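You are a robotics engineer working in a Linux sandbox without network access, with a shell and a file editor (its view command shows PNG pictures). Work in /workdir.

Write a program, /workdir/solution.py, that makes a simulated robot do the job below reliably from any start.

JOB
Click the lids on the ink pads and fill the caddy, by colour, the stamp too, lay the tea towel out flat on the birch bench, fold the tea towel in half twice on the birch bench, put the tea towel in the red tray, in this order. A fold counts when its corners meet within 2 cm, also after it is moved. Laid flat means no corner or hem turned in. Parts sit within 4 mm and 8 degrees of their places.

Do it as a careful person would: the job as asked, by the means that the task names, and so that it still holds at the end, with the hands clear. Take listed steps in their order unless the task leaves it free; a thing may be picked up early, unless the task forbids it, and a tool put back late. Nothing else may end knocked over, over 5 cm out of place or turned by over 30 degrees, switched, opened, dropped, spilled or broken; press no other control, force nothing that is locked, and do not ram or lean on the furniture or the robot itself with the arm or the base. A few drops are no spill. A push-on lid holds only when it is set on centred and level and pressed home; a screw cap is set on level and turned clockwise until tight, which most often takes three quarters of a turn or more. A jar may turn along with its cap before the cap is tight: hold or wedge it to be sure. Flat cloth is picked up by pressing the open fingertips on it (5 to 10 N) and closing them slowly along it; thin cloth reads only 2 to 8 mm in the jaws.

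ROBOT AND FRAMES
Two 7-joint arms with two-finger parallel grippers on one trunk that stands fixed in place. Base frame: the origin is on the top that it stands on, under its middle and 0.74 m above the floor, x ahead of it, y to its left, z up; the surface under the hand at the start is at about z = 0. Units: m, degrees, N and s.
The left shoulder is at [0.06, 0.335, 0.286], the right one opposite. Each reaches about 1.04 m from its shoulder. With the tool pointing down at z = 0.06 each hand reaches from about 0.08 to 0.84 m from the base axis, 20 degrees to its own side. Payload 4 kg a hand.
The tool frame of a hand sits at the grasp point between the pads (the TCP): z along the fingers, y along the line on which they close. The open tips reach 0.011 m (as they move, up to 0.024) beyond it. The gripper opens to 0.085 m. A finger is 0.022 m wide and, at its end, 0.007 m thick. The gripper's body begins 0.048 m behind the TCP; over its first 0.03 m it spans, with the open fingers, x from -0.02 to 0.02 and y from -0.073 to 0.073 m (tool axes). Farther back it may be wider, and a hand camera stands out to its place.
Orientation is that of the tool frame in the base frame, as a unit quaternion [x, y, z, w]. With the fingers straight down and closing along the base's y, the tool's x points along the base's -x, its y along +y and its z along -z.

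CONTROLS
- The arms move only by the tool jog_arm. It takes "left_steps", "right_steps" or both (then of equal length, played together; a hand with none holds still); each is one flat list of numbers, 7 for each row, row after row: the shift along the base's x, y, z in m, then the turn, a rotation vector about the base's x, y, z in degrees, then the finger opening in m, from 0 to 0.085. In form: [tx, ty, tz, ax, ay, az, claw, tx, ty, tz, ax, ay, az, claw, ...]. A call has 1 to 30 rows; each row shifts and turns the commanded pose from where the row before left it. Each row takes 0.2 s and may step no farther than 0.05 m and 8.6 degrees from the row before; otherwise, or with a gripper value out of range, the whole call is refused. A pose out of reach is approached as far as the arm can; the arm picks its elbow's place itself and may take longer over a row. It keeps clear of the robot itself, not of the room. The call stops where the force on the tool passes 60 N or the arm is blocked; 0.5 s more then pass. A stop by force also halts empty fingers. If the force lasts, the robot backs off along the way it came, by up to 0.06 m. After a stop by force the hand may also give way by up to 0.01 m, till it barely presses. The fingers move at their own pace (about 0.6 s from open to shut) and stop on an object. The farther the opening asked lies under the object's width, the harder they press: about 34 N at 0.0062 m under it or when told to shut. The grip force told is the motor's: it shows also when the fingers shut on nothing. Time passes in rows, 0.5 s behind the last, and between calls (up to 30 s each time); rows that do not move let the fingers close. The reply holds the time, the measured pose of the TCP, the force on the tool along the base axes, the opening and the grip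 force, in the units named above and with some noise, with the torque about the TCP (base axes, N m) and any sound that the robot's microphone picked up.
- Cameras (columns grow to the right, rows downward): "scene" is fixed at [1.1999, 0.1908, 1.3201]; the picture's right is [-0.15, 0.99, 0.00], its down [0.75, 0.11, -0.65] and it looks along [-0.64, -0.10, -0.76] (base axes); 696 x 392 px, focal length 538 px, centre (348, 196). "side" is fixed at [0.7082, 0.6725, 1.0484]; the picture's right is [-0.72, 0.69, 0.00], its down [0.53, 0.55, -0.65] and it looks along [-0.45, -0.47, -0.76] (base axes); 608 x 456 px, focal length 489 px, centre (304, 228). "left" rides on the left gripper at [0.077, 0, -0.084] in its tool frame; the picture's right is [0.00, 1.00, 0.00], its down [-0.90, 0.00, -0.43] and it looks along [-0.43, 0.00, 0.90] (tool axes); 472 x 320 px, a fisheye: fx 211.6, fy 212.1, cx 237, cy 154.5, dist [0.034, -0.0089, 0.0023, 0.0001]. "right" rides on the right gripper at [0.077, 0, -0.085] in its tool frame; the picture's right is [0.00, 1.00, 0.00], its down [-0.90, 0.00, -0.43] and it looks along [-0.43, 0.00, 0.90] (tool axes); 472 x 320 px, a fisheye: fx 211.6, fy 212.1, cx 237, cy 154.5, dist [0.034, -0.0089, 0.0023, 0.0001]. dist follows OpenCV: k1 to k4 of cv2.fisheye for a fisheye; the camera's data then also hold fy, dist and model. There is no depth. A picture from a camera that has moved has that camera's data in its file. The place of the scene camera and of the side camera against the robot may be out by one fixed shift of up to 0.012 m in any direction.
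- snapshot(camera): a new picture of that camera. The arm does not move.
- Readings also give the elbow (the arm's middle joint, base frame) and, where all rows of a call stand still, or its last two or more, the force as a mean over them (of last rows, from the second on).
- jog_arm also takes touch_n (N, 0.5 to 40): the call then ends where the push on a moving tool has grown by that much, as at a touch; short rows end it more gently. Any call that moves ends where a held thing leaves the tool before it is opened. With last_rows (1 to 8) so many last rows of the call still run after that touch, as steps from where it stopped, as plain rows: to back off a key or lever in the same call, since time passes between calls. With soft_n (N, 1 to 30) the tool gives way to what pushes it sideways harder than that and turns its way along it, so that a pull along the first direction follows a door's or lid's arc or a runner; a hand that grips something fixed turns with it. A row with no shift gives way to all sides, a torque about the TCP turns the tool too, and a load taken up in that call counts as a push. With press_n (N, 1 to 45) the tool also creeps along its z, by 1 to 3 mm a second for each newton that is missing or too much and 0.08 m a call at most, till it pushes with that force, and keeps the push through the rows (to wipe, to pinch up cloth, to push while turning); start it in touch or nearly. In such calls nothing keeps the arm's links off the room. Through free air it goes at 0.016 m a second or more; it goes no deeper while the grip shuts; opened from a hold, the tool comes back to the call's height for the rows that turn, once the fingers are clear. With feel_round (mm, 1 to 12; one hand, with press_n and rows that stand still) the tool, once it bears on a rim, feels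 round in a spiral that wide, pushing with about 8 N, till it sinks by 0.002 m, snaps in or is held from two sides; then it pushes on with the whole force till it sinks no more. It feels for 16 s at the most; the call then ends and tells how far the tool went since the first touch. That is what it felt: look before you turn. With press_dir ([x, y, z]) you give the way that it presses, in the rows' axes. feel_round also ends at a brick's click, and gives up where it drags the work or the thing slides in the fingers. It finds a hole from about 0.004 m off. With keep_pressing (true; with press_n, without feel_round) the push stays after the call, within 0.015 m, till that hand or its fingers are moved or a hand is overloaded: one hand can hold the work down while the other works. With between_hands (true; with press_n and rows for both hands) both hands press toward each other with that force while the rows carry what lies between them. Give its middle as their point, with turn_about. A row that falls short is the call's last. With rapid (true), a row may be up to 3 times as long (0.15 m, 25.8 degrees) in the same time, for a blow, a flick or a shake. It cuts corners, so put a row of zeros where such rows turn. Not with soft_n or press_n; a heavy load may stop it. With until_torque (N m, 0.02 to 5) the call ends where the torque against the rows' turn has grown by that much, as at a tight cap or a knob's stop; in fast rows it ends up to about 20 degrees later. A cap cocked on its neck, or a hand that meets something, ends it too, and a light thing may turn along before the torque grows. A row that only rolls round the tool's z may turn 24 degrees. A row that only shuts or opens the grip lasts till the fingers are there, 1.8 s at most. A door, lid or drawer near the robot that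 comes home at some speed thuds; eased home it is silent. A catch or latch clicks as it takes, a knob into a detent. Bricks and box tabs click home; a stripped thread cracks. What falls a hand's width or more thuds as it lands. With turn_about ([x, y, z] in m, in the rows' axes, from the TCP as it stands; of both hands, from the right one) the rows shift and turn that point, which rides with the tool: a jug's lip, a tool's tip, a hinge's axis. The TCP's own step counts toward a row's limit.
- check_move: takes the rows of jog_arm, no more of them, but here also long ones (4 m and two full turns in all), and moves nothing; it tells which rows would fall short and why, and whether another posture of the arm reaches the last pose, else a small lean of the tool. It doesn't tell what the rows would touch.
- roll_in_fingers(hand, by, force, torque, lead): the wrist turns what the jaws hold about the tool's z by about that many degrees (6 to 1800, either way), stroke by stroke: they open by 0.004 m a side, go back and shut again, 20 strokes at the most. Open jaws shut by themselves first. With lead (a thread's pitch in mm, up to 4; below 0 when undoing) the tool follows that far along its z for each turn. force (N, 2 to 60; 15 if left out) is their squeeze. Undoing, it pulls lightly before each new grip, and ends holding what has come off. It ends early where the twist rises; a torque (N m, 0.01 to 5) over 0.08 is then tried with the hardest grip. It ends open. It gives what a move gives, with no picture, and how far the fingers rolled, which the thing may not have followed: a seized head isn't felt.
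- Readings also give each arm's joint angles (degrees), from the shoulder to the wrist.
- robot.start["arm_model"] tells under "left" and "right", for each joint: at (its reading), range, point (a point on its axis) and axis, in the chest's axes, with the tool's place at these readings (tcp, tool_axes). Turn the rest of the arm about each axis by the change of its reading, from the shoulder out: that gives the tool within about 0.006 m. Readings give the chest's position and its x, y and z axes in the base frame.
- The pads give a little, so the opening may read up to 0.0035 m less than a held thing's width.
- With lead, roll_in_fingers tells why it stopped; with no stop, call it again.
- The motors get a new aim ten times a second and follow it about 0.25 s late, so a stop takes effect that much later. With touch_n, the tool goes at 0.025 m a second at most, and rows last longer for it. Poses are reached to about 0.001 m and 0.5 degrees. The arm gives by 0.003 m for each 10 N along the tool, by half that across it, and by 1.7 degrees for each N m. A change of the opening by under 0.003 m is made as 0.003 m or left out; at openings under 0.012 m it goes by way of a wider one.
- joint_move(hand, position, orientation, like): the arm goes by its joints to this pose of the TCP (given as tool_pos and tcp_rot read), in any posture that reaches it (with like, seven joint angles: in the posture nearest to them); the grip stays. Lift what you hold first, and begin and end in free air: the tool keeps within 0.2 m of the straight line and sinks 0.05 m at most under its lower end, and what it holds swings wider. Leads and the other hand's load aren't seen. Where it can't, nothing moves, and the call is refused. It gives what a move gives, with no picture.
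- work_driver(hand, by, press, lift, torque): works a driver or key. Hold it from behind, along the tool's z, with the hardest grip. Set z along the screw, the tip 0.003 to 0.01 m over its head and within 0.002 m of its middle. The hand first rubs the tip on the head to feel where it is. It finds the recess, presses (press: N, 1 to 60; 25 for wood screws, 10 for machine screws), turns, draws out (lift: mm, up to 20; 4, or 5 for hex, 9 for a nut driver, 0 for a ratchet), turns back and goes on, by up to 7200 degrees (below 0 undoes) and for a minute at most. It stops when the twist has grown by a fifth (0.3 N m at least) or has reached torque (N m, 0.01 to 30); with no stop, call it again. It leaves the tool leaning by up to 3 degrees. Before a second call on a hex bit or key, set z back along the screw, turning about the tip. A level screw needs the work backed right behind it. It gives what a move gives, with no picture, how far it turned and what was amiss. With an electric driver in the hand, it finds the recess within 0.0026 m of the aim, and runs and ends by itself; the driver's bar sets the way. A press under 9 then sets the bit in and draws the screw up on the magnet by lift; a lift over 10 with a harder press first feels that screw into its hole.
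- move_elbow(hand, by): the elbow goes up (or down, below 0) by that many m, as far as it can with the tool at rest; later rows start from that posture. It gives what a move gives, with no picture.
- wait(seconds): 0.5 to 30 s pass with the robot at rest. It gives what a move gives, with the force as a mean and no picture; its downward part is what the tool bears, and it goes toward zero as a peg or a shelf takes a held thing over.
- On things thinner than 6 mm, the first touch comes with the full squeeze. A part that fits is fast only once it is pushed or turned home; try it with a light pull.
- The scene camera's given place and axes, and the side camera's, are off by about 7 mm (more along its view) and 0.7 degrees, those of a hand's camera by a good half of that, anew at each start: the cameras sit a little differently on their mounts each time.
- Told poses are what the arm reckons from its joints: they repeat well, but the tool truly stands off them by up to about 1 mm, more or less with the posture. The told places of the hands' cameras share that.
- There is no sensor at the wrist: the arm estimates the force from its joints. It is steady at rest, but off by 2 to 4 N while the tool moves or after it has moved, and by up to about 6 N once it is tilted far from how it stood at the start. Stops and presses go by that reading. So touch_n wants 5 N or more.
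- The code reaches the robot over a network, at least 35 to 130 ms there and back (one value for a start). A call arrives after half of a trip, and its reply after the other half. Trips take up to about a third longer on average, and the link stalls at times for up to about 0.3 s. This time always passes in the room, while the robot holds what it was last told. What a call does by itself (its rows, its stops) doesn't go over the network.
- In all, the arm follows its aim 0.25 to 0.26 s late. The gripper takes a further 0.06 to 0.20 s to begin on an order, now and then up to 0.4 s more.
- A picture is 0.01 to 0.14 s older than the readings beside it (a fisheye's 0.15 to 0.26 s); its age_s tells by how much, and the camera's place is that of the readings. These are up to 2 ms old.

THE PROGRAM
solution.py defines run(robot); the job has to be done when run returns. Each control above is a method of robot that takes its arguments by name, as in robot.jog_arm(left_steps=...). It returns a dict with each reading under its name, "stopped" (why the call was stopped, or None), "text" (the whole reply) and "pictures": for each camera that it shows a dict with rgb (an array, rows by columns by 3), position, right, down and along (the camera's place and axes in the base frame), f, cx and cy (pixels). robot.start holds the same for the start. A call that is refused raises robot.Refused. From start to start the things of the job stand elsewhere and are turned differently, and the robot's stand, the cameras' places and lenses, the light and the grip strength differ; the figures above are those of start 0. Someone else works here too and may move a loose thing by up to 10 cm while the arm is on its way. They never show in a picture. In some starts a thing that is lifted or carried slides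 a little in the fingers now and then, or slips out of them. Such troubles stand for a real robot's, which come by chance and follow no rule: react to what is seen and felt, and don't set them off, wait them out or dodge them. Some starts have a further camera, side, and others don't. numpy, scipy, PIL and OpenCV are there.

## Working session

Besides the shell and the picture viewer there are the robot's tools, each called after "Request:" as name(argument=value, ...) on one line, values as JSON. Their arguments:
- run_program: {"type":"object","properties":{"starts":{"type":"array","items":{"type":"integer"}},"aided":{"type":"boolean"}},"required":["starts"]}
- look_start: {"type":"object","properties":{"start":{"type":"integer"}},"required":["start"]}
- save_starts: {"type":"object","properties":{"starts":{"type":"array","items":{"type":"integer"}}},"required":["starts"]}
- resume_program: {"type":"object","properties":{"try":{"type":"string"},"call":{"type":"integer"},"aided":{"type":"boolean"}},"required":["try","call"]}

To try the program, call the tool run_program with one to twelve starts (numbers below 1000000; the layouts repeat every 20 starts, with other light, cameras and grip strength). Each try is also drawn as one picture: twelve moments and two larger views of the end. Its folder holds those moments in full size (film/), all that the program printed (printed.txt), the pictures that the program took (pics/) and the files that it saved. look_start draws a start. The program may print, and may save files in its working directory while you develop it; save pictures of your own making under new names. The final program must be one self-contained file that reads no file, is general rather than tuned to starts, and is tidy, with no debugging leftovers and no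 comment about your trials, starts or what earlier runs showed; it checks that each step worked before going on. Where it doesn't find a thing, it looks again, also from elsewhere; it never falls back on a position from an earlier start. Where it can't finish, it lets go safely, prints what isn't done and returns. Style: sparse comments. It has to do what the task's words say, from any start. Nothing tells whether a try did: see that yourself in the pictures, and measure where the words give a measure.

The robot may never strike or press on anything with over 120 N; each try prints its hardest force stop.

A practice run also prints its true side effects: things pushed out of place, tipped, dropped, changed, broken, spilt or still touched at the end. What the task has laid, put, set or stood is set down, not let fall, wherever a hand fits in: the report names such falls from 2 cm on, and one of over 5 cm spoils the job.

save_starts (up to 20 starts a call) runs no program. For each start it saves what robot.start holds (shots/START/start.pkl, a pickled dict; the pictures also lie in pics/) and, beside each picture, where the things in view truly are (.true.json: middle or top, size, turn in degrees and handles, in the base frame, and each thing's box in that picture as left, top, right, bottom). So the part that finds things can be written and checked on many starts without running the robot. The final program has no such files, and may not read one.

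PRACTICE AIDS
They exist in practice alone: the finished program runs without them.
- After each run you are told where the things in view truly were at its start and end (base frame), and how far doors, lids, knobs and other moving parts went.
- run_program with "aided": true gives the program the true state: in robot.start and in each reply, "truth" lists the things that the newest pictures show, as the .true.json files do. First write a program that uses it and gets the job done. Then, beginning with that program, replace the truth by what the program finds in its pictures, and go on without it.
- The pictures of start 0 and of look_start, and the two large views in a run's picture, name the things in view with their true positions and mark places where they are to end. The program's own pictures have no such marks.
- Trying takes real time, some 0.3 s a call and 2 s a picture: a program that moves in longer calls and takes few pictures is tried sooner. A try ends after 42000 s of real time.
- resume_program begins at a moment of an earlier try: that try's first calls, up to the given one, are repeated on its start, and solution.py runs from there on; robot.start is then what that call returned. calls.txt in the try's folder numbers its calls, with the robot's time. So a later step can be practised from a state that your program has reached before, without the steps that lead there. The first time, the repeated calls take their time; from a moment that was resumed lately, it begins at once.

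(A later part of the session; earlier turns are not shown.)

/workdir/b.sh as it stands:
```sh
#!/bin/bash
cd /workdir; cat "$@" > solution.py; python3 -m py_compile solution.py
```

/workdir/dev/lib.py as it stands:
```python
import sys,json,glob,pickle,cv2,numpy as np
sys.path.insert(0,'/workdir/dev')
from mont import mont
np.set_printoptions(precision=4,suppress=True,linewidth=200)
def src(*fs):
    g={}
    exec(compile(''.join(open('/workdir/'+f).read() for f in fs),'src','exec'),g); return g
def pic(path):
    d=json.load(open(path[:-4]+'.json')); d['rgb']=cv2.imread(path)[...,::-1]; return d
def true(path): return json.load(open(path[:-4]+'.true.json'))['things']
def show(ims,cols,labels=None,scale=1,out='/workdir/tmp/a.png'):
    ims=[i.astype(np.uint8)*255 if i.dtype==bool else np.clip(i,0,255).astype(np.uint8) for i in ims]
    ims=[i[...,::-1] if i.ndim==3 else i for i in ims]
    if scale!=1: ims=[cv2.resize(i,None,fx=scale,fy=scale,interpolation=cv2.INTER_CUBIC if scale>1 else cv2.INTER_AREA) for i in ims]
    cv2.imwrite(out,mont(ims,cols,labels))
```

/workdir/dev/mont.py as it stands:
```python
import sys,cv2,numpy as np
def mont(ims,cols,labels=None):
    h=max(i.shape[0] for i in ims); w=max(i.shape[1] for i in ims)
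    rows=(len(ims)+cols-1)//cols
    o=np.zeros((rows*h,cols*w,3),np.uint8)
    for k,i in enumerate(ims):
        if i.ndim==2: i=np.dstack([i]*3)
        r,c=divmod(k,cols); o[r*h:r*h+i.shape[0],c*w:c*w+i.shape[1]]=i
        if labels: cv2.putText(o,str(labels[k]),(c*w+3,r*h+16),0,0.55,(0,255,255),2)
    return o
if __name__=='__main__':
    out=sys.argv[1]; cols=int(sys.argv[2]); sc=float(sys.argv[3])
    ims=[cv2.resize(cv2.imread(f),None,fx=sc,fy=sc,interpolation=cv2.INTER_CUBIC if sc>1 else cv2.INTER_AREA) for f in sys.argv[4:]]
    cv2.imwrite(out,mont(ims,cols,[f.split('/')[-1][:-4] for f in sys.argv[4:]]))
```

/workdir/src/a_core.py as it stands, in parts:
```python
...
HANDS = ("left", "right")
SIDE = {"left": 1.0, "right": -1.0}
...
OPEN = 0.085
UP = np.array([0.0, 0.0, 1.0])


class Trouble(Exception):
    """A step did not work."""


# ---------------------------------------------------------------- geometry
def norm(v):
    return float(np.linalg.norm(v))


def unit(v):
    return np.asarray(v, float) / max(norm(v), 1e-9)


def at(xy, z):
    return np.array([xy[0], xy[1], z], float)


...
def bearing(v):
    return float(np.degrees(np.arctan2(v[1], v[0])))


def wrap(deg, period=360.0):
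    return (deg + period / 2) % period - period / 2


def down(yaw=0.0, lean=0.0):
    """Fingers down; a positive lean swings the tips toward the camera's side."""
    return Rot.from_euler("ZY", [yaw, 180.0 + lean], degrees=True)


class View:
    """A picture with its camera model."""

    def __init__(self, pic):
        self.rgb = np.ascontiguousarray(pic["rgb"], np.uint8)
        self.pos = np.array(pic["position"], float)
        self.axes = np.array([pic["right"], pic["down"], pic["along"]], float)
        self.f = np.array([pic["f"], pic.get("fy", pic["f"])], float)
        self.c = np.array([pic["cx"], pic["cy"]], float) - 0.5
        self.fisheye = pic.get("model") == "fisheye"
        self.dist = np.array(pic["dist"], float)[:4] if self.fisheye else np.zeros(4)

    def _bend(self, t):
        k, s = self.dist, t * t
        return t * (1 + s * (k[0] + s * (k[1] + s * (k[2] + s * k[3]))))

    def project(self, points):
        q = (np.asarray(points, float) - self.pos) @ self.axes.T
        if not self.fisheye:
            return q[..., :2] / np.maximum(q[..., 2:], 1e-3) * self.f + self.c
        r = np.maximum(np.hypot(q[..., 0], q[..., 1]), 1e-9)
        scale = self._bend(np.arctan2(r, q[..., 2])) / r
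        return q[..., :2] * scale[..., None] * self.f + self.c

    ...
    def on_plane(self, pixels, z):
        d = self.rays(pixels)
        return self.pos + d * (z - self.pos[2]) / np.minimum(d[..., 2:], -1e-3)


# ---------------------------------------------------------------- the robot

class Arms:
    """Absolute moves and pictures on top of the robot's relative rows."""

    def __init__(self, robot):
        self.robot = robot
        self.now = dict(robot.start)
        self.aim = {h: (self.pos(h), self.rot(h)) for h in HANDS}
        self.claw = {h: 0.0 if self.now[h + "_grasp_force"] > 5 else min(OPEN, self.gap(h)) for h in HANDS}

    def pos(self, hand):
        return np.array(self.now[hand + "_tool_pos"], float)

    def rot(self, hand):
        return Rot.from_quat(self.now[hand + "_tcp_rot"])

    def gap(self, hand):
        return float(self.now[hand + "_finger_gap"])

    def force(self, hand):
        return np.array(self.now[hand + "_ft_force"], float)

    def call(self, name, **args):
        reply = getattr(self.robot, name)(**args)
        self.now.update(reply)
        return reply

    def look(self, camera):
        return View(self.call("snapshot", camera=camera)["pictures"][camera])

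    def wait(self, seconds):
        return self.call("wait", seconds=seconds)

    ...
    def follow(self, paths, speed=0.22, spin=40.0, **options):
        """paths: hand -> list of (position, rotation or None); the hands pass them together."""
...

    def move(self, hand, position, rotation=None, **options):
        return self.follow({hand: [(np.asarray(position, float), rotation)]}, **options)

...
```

```bash
cd /workdir && python3 - <<'E'
s=open('src/a_core.py').read()
s=s.replace('''UP = np.array([0.0, 0.0, 1.0])
''','''UP = np.array([0.0, 0.0, 1.0])
SHOULDER = {h: np.array([0.06, 0.335 * SIDE[h], 0.286]) for h in HANDS}
WRIST = 0.31                # from the wrist's centre to the TCP
ARM_SPAN = (0.258, 0.712)   # from the shoulder to the wrist's centre
TIP = 0.0235                # from the TCP to the shut fingertips
LENS = np.array([0.077, 0.0, -0.085])
''')
s=s.replace('''class View:
    """A picture with its camera model."""

    def __init__(self, pic):
        self.rgb = np.ascontiguousarray(pic["rgb"], np.uint8)
        self.pos = np.array(pic["position"], float)
        self.axes = np.array([pic["right"], pic["down"], pic["along"]], float)
''','''def turned(rotvec):
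    return Rot.from_rotvec(rotvec, degrees=True)


def finger_reach(gap):
    return float(np.interp(gap, [0.02, 0.037, 0.055, 0.065, 0.085], [TIP, 0.0225, 0.0194, 0.0172, 0.0106]))


def arm_vector(hand, position, rotation):
    return position - rotation.apply(UP * WRIST) - SHOULDER[hand]


def yaw_and_tilt(rotation):
    back = -rotation.apply(UP)
    tilt = unit(np.cross(UP, back)) * np.degrees(np.arccos(np.clip(back[2], -1, 1)))
    return bearing(-(turned(-tilt) * rotation).apply([1, 0, 0])), tilt


def wrist_roll(hand, position, rotation):
    """How far the last joint is from the middle of its range."""
    return wrap(yaw_and_tilt(rotation)[0] - bearing(arm_vector(hand, position, rotation)) - SIDE[hand] * 167)


def reachable(hand, position, rotation):
    span = norm(arm_vector(hand, position, rotation))
    return ARM_SPAN[0] < span < ARM_SPAN[1] and abs(wrist_roll(hand, position, rotation)) < 160


def eased(hand, position, rotation):
    """The pose, tilted about the fingertips as far as the arm needs to reach it."""
    tip = position + rotation.apply(UP * TIP)
    for _ in range(60):
        arm = arm_vector(hand, position, rotation)
        if ARM_SPAN[0] < norm(arm) < ARM_SPAN[1]:
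            break
        rotation = turned(unit(np.cross(rotation.apply(UP), arm)) * np.sign(norm(arm) - 0.5)) * rotation
        position = tip - rotation.apply(UP * TIP)
    return position, rotation


def tip_pose(xy, height, rotation):
    return at(xy, height) - rotation.apply(UP * TIP), rotation


def lens_pose(xy, height, rotation):
    return at(xy, height) - rotation.apply(LENS), rotation


class View:
    """A picture with its camera model."""

    def __init__(self, pic, mount=np.zeros(6)):
        self.rgb = np.asarray(pic["rgb"], np.float32)
        self.told = np.array([pic[k] for k in ("position", "right", "down", "along")], float)
''')
s=s.replace('''else np.zeros(4)

''','''else np.zeros(4)
        self.clear = np.ones(self.rgb.shape[:2], bool)
        self.remount(mount)

    def remount(self, mount):
        self.pos = self.told[0] + mount[:3] @ self.told[1:]
        self.axes = Rot.from_rotvec(mount[3:]).as_matrix() @ self.told[1:]

''')
s=s.replace('''np.minimum(d[..., 2:], -1e-3)

''','''np.minimum(d[..., 2:], -1e-3)

    def hide_robot(self, hand, readings):
        """Mask the rim of the lens, this hand's fingers, the trunk and the arms."""
        rays = self.rays(np.dstack(np.indices(self.clear.shape)[::-1]))
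        hidden = (rays @ self.axes[2] < 0.48).astype(np.uint8)
        balls = [(UP * z, 0.06) for z in np.arange(0.0, 0.5, 0.05)]
        for h in HANDS:
            tcp, rot = np.array(readings[h + "_tool_pos"]), Rot.from_quat(readings[h + "_tcp_rot"])
            gap = readings[h + "_finger_gap"]
            y, z = gap / 2, finger_reach(gap)
            frames = [(0.011, y, y + 0.008, z), (0.012, y, y + 0.016, z - 0.034),
                      (0.016, y - 0.002, y + 0.031, z - 0.042), (0.021, 0.005, 0.075, -0.075), (0.021, 0.005, 0.075, -0.11)]
            blocks = [[(i * x, s * w, d) for x, *ys, d in pair for w in ys for i in (-1, 1)]
                      for pair in zip(frames, frames[1:]) for s in (-1, 1)]
            blocks.append(list(itertools.product((-0.036, 0.036), (-0.04, 0.04), (-0.066, -0.11))))
            for block in blocks:
                corners = tcp + rot.apply(block)
                if h == hand or np.all((corners - self.pos) @ self.axes[2] > 0):
                    cv2.fillConvexPoly(hidden, cv2.convexHull(np.int32(self.project(corners) + 0.5)), 1)
            balls += [(at(SHOULDER[h], z), 0.08) for z in np.arange(0.0, 0.35, 0.05)]
            if h != hand:
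                wrist, elbow = tcp - rot.apply(UP * WRIST), np.array(readings[h + "_elbow"])
                balls += [(tcp - rot.apply(UP * d), 0.03 + 0.2 * d) for d in np.linspace(0.09, WRIST, 7)]
                balls += [(tcp + rot.apply(LENS - UP * 0.015), 0.04)]
                balls += [(p, 0.085) for p in np.linspace(wrist, elbow, 8)]
        for centre, radius in balls:
            distance = max(norm(centre - self.pos), radius * 1.05)
            hidden[rays @ unit(centre - self.pos) > np.sqrt(1 - (radius / distance) ** 2)] = 1
        self.clear = cv2.dilate(hidden, np.ones((7, 7))) == 0

''')
s=s.replace('''        self.claw = {h: 0.0 if''','''        self.mount = {h: np.zeros(6) for h in HANDS}
        self.claw = {h: 0.0 if''')
s=s.replace('''    def look(self, camera):
        return View(self.call("snapshot", camera=camera)["pictures"][camera])
''','''    def look(self, hand):
        view = View(self.call("snapshot", camera=hand)["pictures"][hand], self.mount[hand])
        view.hide_robot(hand, self.now)
        return view
''')
s=s.replace('''    def move(self, hand, position''','''    def go(self, paths, **options):
        """Like follow, but within the arms' reach and turning the way round that the wrists allow."""
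        fine = {}
        for h, poses in paths.items():
            fine[h], (p0, r0) = [], self.aim[h]
            roll = -SIDE[h] * self.now[h + "_joint angles"][6]
            roll += wrap(wrist_roll(h, p0, r0) - roll)
            for p1, r1 in poses:
                p1, r1 = eased(h, np.asarray(p1, float), r0 if r1 is None else r1)
                (yaw0, tilt0), (yaw1, tilt1) = yaw_and_tilt(r0), yaw_and_tilt(r1)
                swing = wrist_roll(h, p1, r1) - roll
                swing += wrap(yaw1 - yaw0 - swing)
                fine[h] += [eased(h, p0 + (p1 - p0) * s, turned(tilt0 + (tilt1 - tilt0) * s) * down(yaw0 + swing * s))
                            for s in (1 / 3, 2 / 3, 1.0)]
                p0, r0, roll = p1, r1, wrist_roll(h, p1, r1)
        return self.follow(fine, **options)

    def move(self, hand, position''')
open('src/a_core.py','w').write(s)
E
cat > exp/dbg.py <<'E'

import pickle as _pk, time as _tm
_T0=_tm.time()
def log(*x):
    with np.printoptions(precision=4,suppress=True,linewidth=200), open('log.txt','a') as f: print(*[round(float(v),4) if isinstance(v,(float,np.floating)) else v for v in x],file=f)
def brief(a,h,tag=''):
    log(tag,h,'t',a.now['clock'],'rt %.0f'%(_tm.time()-_T0),a.now[h+'_tool_pos'],'F',a.now[h+'_ft_force'],'gap',a.gap(h),a.now[h+'_grasp_force'],'j',a.now[h+'_joint angles'])
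def truth(a,name):
    return [t for t in a.now.get('truth',[]) if t['name']==name]
_N=[0]; _C=[0]
def film(a,tag,cams=('scene',)):
    for c in cams:
        v=a.call('snapshot',camera=c)['pictures'][c]; _N[0]+=1
        cv2.imwrite('f%03d_%s.jpg'%(_N[0],tag),v['rgb'][...,::-1])
    t=truth(a,'tea towel')
    if t: log('  TOWEL',tag,'call',_C[0],(np.array(t[0]['own_corners'])*1000).round().astype(int).tolist(),t[0].get('lies_open'),t[0].get('top_z'),{k:v for k,v in t[0].items() if k not in('name','centre','corners','top_z','own_corners','lies_open')})
    return np.array(t[0]['own_corners']) if t else None
_call=Arms.call
def _logged(self,name,**args):
    r=_call(self,name,**args); _C[0]+=1
    if name!='snapshot':
        extra=[l[:170] for l in r['text'].split('\n') if not l.startswith(('left_','right_','chest','clock','taken','left joints allow','right joints allow')) and 'by as much as was asked' not in l]
        if extra: log('   !!',_C[0],r['clock'],name,extra)
    elif args['camera'] in HANDS:
        _pk.dump(dict(self.now,hand=args['camera'],mount=self.mount[args['camera']]),open('v%04d.pkl'%_C[0],'wb'))
    return r
Arms.call=_logged
E
cat > exp/c1.py <<'E'
def run(robot):
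    a=Arms(robot)
    a.go({h:[(np.array([0.33,SIDE[h]*0.22,0.42]),down(0))] for h in HANDS})
    for h in HANDS: a.look(h)
    film(a,'s'); c=np.array(truth(a,'ink board')[0]['centre'][:2]); _pk.dump(a.now['truth'],open('T.pkl','wb'))
    for h,L in (('right',[((0.03,0.0),0.34,-20,10),((0.0,0.12),0.22,-90,-10),((0.14,0.0),0.24,-180,-15),((0.02,-0.04),0.2,-270,25),((-0.1,0),0.2,-25,25),((0.1,-0.05),0.17,-40,0)]),
                ('left',[((0.0,0.1),0.3,0,10),((0.04,0.02),0.2,90,35),((0.12,0.1),0.22,180,0),((0.04,0.14),0.17,260,-15)])):
        for d,z,y,l in L:
            P=lens_pose(c+d,z,down(y,l)); a.go({h:[P]}); brief(a,h,'roll %.0f'%wrist_roll(h,*a.aim[h])); a.look(h)
            if y in(-90,90): a.wait(1); a.look(h)
        a.go({h:[(np.array([0.3,SIDE[h]*0.62,0.3]),down(SIDE[h]*90))]})
    film(a,'e'); _pk.dump(a.now['truth'],open('T2.pkl','wb'))
E
./b.sh src/a_core.py exp/dbg.py exp/c1.py
```

```text
(no output)
```

Request:
run_program(starts=[0,11,13,18], aided=true)

```text
start 0: the program ran to its end; ended at 53 s after 32 calls; force stops 0; side effects: none; picture: runs/014_start0/film.png
truly, at the start (base frame, m): round ink pad middle [0.352, -0.387, 0.02], turned 90.0 degrees; round ink pad middle [0.413, -0.222, 0.02], turned -4.0 degrees; round ink pad middle [0.511, -0.285, 0.02], turned -11.0 degrees; round ink pad middle [0.349, -0.221, 0.02], turned -155.0 degrees; star stamp middle [0.41, -0.331, 0.031], turned 76.0 degrees; ink pad lid middle [0.472, -0.229, 0.014], turned 96.0 degrees; ink pad lid middle [0.418, -0.428, 0.014], turned -73.0 degrees; ink pad lid middle [0.352, -0.315, 0.014], turned -90.0 degrees; ink pad lid middle [0.523, -0.5, 0.008], turned -140.0 degrees; tea towel middle [0.275, 0.039, 0.023], its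 own corners [[0.381, 0.094, 0.001], [0.293, 0.033, 0.001], [0.182, 0.112, 0.001], [0.245, 0.072, 0.019]], 17% lying open; birch bench top [0.165, 0.03, 0.0], turned 90.0 degrees; towel tray top [0.301, 0.362, 0.004], turned 81.0 degrees; red tray middle [0.301, 0.362, 0.018], turned 81.0 degrees; ink board middle [0.36, -0.315, 0.003], turned 90.0 degrees; ink caddy middle [0.258, -0.315, 0.013], turned 90.0 degrees
truly, at the end (base frame, m): round ink pad middle [0.352, -0.387, 0.02], turned 90.0 degrees; round ink pad middle [0.413, -0.222, 0.02], turned -4.0 degrees; round ink pad middle [0.511, -0.285, 0.02], turned -11.0 degrees; round ink pad middle [0.349, -0.221, 0.02], turned -155.0 degrees; star stamp middle [0.411, -0.382, 0.031], turned 96.0 degrees; ink pad lid middle [0.472, -0.229, 0.014], turned 96.0 degrees; ink pad lid middle [0.418, -0.428, 0.014], turned -73.0 degrees; ink pad lid middle [0.352, -0.315, 0.014], turned -90.0 degrees; ink pad lid middle [0.523, -0.5, 0.008], turned -140.0 degrees; tea towel middle [0.275, 0.039, 0.023], its own corners [[0.381, 0.094, 0.001], [0.293, 0.033, 0.001], [0.182, 0.112, 0.001], [0.245, 0.072, 0.019]], 17% lying open; birch bench top [0.165, 0.03, 0.0], turned 90.0 degrees; towel tray top [0.301, 0.362, 0.004], turned 81.0 degrees; yellow t-shirt middle [0.209, -0.57, 0.032], its own corners (two of the hem, then the upper outer ends) [[0.205, -0.491, 0.001], [0.213, -0.563, 0.001], [0.111, -0.619, 0.001], [0.286, -0.515, 0.001]], the middle of its top edge [0.187, -0.654, 0.005], 20% lying open; red tray middle [0.301, 0.362, 0.018], turned 81.0 degrees; ink caddy middle [0.258, -0.315, 0.013], turned 90.0 degrees; ink board middle [0.36, -0.315, 0.003], turned 90.0 degrees

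start 11: the program ran to its end; ended at 53 s after 32 calls; force stops 0; side effects: none; picture: runs/014_start11/film.png
truly, at the start (base frame, m): round ink pad middle [0.345, -0.393, 0.02], turned -172.0 degrees; round ink pad middle [0.408, -0.196, 0.018], turned -162.0 degrees; round ink pad middle [0.484, -0.315, 0.02], turned 90.0 degrees; round ink pad middle [0.357, -0.264, 0.02], turned 3.0 degrees; star stamp middle [0.418, -0.315, 0.031], turned 90.0 degrees; ink pad lid middle [0.505, -0.206, 0.014], turned 121.0 degrees; ink pad lid middle [0.418, -0.387, 0.014], turned -90.0 degrees; ink pad lid middle [0.352, -0.315, 0.014], turned -90.0 degrees; ink pad lid middle [0.482, -0.43, 0.013], turned 125.0 degrees; tea towel middle [0.352, 0.021, 0.022], its own corners [[0.455, 0.097, 0.001], [0.362, 0.045, 0.001], [0.251, 0.071, 0.001], [0.42, -0.04, 0.001]], 20% lying open; birch bench top [0.165, 0.03, 0.0], turned 90.0 degrees; towel tray top [0.353, 0.378, 0.004], turned 84.0 degrees; ink board middle [0.36, -0.315, 0.003], turned 90.0 degrees; ink caddy middle [0.258, -0.315, 0.013], turned 90.0 degrees; red tray middle [0.353, 0.378, 0.018], turned 84.0 degrees
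truly, at the end (base frame, m): round ink pad middle [0.345, -0.393, 0.02], turned -172.0 degrees; round ink pad middle [0.408, -0.196, 0.018], turned -162.0 degrees; round ink pad middle [0.484, -0.315, 0.02], turned 90.0 degrees; round ink pad middle [0.357, -0.264, 0.02], turned 3.0 degrees; star stamp middle [0.418, -0.315, 0.031], turned 90.0 degrees; ink pad lid middle [0.505, -0.206, 0.014], turned 121.0 degrees; ink pad lid middle [0.418, -0.387, 0.014], turned -90.0 degrees; ink pad lid middle [0.352, -0.315, 0.014], turned -90.0 degrees; ink pad lid middle [0.482, -0.43, 0.013], turned 125.0 degrees; tea towel middle [0.352, 0.021, 0.022], its own corners [[0.455, 0.097, 0.001], [0.362, 0.045, 0.001], [0.251, 0.071, 0.001], [0.42, -0.04, 0.001]], 20% lying open; birch bench top [0.165, 0.03, 0.0], turned 90.0 degrees; towel tray top [0.353, 0.378, 0.004], turned 84.0 degrees; yellow t-shirt middle [0.209, -0.57, 0.032], its own corners (two of the hem, then the upper outer ends) [[0.205, -0.491, 0.001], [0.213, -0.563, 0.001], [0.111, -0.619, 0.001], [0.286, -0.515, 0.001]], the middle of its top edge [0.187, -0.654, 0.005], 20% lying open; red tray middle [0.353, 0.378, 0.018], turned 84.0 degrees; ink caddy middle [0.258, -0.315, 0.013], turned 90.0 degrees; ink board middle [0.36, -0.315, 0.003], turned 90.0 degrees

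start 13: the program ran to its end; ended at 48 s after 32 calls; force stops 0; side effects: none; picture: runs/014_start13/film.png
truly, at the start (base frame, m): round ink pad middle [0.352, -0.387, 0.02], turned 90.0 degrees; round ink pad middle [0.428, -0.198, 0.019], turned 81.0 degrees; round ink pad middle [0.484, -0.315, 0.02], turned 90.0 degrees; round ink pad middle [0.363, -0.241, 0.02], turned -8.0 degrees; star stamp middle [0.423, -0.302, 0.031], turned 20.0 degrees; ink pad lid middle [0.529, -0.241, 0.013], turned 167.0 degrees; ink pad lid middle [0.418, -0.387, 0.014], turned -90.0 degrees; ink pad lid middle [0.352, -0.315, 0.014], turned -90.0 degrees; ink pad lid middle [0.535, -0.378, 0.012], turned -13.0 degrees; tea towel middle [0.334, 0.049, 0.021], its own corners [[0.457, 0.114, 0.001], [0.36, 0.046, 0.001], [0.216, 0.114, 0.002], [0.254, 0.074, 0.031]], 18% lying open; birch bench top [0.165, 0.03, 0.0], turned 90.0 degrees; towel tray top [0.382, 0.357, 0.004], turned 96.0 degrees; red tray middle [0.382, 0.357, 0.018], turned 96.0 degrees; ink board middle [0.36, -0.315, 0.003], turned 90.0 degrees; ink caddy middle [0.258, -0.315, 0.013], turned 90.0 degrees
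truly, at the end (base frame, m): round ink pad middle [0.352, -0.387, 0.02], turned 90.0 degrees; round ink pad middle [0.428, -0.198, 0.019], turned 81.0 degrees; round ink pad middle [0.484, -0.315, 0.02], turned 90.0 degrees; round ink pad middle [0.363, -0.241, 0.02], turned -8.0 degrees; star stamp middle [0.423, -0.302, 0.031], turned 20.0 degrees; ink pad lid middle [0.529, -0.241, 0.013], turned 167.0 degrees; ink pad lid middle [0.418, -0.387, 0.014], turned -90.0 degrees; ink pad lid middle [0.352, -0.315, 0.014], turned -90.0 degrees; ink pad lid middle [0.535, -0.378, 0.012], turned -13.0 degrees; tea towel middle [0.334, 0.049, 0.021], its own corners [[0.457, 0.114, 0.001], [0.36, 0.046, 0.001], [0.216, 0.114, 0.002], [0.254, 0.074, 0.031]], 18% lying open; birch bench top [0.165, 0.03, 0.0], turned 90.0 degrees; towel tray top [0.382, 0.357, 0.004], turned 96.0 degrees; yellow t-shirt middle [0.209, -0.57, 0.032], its own corners (two of the hem, then the upper outer ends) [[0.205, -0.491, 0.001], [0.213, -0.563, 0.001], [0.111, -0.619, 0.001], [0.286, -0.515, 0.001]], the middle of its top edge [0.187, -0.654, 0.005], 20% lying open; red tray middle [0.382, 0.357, 0.018], turned 96.0 degrees; ink caddy middle [0.258, -0.315, 0.013], turned 90.0 degrees; ink board middle [0.36, -0.315, 0.003], turned 90.0 degrees

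start 18: the program ran to its end; ended at 52 s after 32 calls; force stops 0; side effects: none; picture: runs/014_start18/film.png
truly, at the start (base frame, m): round ink pad middle [0.355, -0.436, 0.018], turned -164.0 degrees; round ink pad middle [0.418, -0.243, 0.02], turned 90.0 degrees; round ink pad middle [0.484, -0.315, 0.02], turned 90.0 degrees; round ink pad middle [0.352, -0.243, 0.02], turned 90.0 degrees; star stamp middle [0.418, -0.315, 0.031], turned 90.0 degrees; ink pad lid middle [0.497, -0.235, 0.014], turned -40.0 degrees; ink pad lid middle [0.445, -0.432, 0.012], turned 28.0 degrees; ink pad lid middle [0.349, -0.301, 0.014], turned -97.0 degrees; ink pad lid middle [0.508, -0.396, 0.014], turned -180.0 degrees; tea towel middle [0.323, 0.015, 0.022], its own corners [[0.434, 0.057, 0.001], [0.34, 0.016, 0.001], [0.254, 0.09, 0.001], [0.331, -0.024, 0.002]], 19% lying open; birch bench top [0.165, 0.03, 0.0], turned 90.0 degrees; towel tray top [0.348, 0.373, 0.004], turned 94.0 degrees; red tray middle [0.348, 0.373, 0.018], turned 94.0 degrees; ink board middle [0.36, -0.315, 0.003], turned 90.0 degrees; ink caddy middle [0.258, -0.315, 0.013], turned 90.0 degrees
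truly, at the end (base frame, m): round ink pad middle [0.355, -0.436, 0.018], turned -164.0 degrees; round ink pad middle [0.418, -0.243, 0.02], turned 90.0 degrees; round ink pad middle [0.484, -0.315, 0.02], turned 90.0 degrees; round ink pad middle [0.352, -0.243, 0.02], turned 90.0 degrees; star stamp middle [0.418, -0.315, 0.031], turned 90.0 degrees; ink pad lid middle [0.497, -0.235, 0.014], turned -40.0 degrees; ink pad lid middle [0.445, -0.432, 0.012], turned 28.0 degrees; ink pad lid middle [0.349, -0.301, 0.014], turned -97.0 degrees; ink pad lid middle [0.508, -0.396, 0.014], turned -180.0 degrees; tea towel middle [0.323, 0.015, 0.022], its own corners [[0.434, 0.057, 0.001], [0.34, 0.016, 0.001], [0.254, 0.09, 0.001], [0.331, -0.024, 0.002]], 19% lying open; towel tray top [0.348, 0.373, 0.004], turned 94.0 degrees; yellow t-shirt middle [0.209, -0.57, 0.032], its own corners (two of the hem, then the upper outer ends) [[0.205, -0.491, 0.001], [0.213, -0.563, 0.001], [0.111, -0.619, 0.001], [0.286, -0.515, 0.001]], the middle of its top edge [0.187, -0.654, 0.005], 20% lying open; red tray middle [0.348, 0.373, 0.018], turned 94.0 degrees; ink caddy middle [0.258, -0.315, 0.013], turned 90.0 degrees; ink board middle [0.36, -0.315, 0.003], turned 90.0 degrees
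```

```bash
cd /workdir && cut -c1-230 runs/014_start18/log.txt; cat >> dev/lib.py <<'E'
def load(G,f,mount=None):
    d=pickle.load(open(f,'rb')); h=d['hand']; v=G['View'](d['pictures'][h],d['mount'] if mount is None else mount); v.hide_robot(h,d); v.d=d; v.hand=h; v.name=f.split('/')[-1][:-4]+h[0]; return v
def views(G,run): return [load(G,f) for f in sorted(glob.glob(f'/workdir/runs/{run}/v*.pkl'))]
def edge(im,m,c):
    im=np.ascontiguousarray(np.clip(im,0,255).astype(np.uint8)); cv2.drawContours(im,cv2.findContours(m.astype(np.uint8),cv2.RETR_LIST,1)[0],-1,c); return im
E
cat > tmp/t.py <<'E'
import sys; sys.path.insert(0,'dev')
from lib import *
G=src('src/a_core.py'); globals().update(G)
V=views(G,'014_start18')
for i in (3,10): print(cv2.phaseCorrelate(V[i].rgb[:170,100:380,1].copy(),V[i+1].rgb[:170,100:380,1].copy(),cv2.createHanningWindow((280,170),cv2.CV_32F)))
V=[v for i,v in enumerate(V) if i not in(4,11)]
show([edge(v.rgb,v.clear,(255,0,255)) for v in V],4,[v.name for v in V])
E
python3 tmp/t.py
```

```text
  TOWEL s call 4 [[434, 57, 1], [340, 16, 1], [254, 90, 1], [331, -24, 2]] 0.19 0.068 {}
roll 149 right t 4.2 rt 5 [0.4481, -0.3359, 0.2429] F [0.9, 0.0, 0.0] gap 0.0853 0.1 j [-24.3, 24.7, -30.4, 92.0, 8.2, 76.0, 152.4]
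roll 58 right t 7.4 rt 9 [0.3598, -0.2858, 0.1499] F [0.7, -0.1, 0.1] gap 0.0853 0.0 j [5.6, 15.9, -14.9, 123.6, 18.9, 46.1, 55.9]
roll -16 right t 12.4 rt 14 [0.4037, -0.3142, 0.1778] F [0.4, -0.3, 1.0] gap 0.0853 0.0 j [4.3, 24.6, 3.4, 103.0, -2.0, 67.6, -0.2]
roll -127 right t 16.1 rt 18 [0.379, -0.3197, 0.0907] F [1.8, -1.2, 0.0] gap 0.0853 0.0 j [50.7, 33.2, 37.5, 124.6, 7.2, 35.8, -112.8]
roll 150 right t 24.1 rt 25 [0.2903, -0.33, 0.0906] F [1.2, 0.6, -0.6] gap 0.0853 0.1 j [-46.1, 43.1, -53.9, 121.8, 25.3, 56.2, 130.2]
roll 137 right t 26.3 rt 28 [0.5195, -0.415, 0.0841] F [0.3, -0.7, 0.8] gap 0.0853 0.0 j [-36.4, 44.7, -41.7, 98.7, 36.8, 51.4, 119.0]
roll -114 left t 32.8 rt 34 [0.4211, -0.2138, 0.2041] F [-0.7, -1.8, -2.0] gap 0.0853 0.1 j [44.9, 60.0, -32.3, 32.7, 19.2, 93.1, 117.8]
roll -25 left t 36.7 rt 38 [0.4007, -0.2814, 0.0859] F [2.1, -1.0, -0.9] gap 0.0853 0.2 j [37.5, 53.5, -25.8, 82.6, -6.6, 19.3, 47.2]
roll 71 left t 42.3 rt 44 [0.4036, -0.215, 0.1348] F [0.8, -2.1, -0.5] gap 0.0853 0.0 j [64.5, 54.8, 17.9, 52.1, -15.2, 75.1, -49.9]
roll 150 left t 45.6 rt 47 [0.3835, -0.2714, 0.1075] F [0.9, 0.3, -0.8] gap 0.0853 0.1 j [69.3, 55.0, 28.2, 62.0, -38.9, 61.2, -116.2]
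  TOWEL e call 32 [[434, 57, 1], [340, 16, 1], [254, 90, 1], [331, -24, 2]] 0.19 0.068 {}
((-0.05590051631034498, 0.05267748838264197), 0.9773999402552476)
((-0.3573997098455095, -0.26764220170137776), 0.9976523924756933)
```

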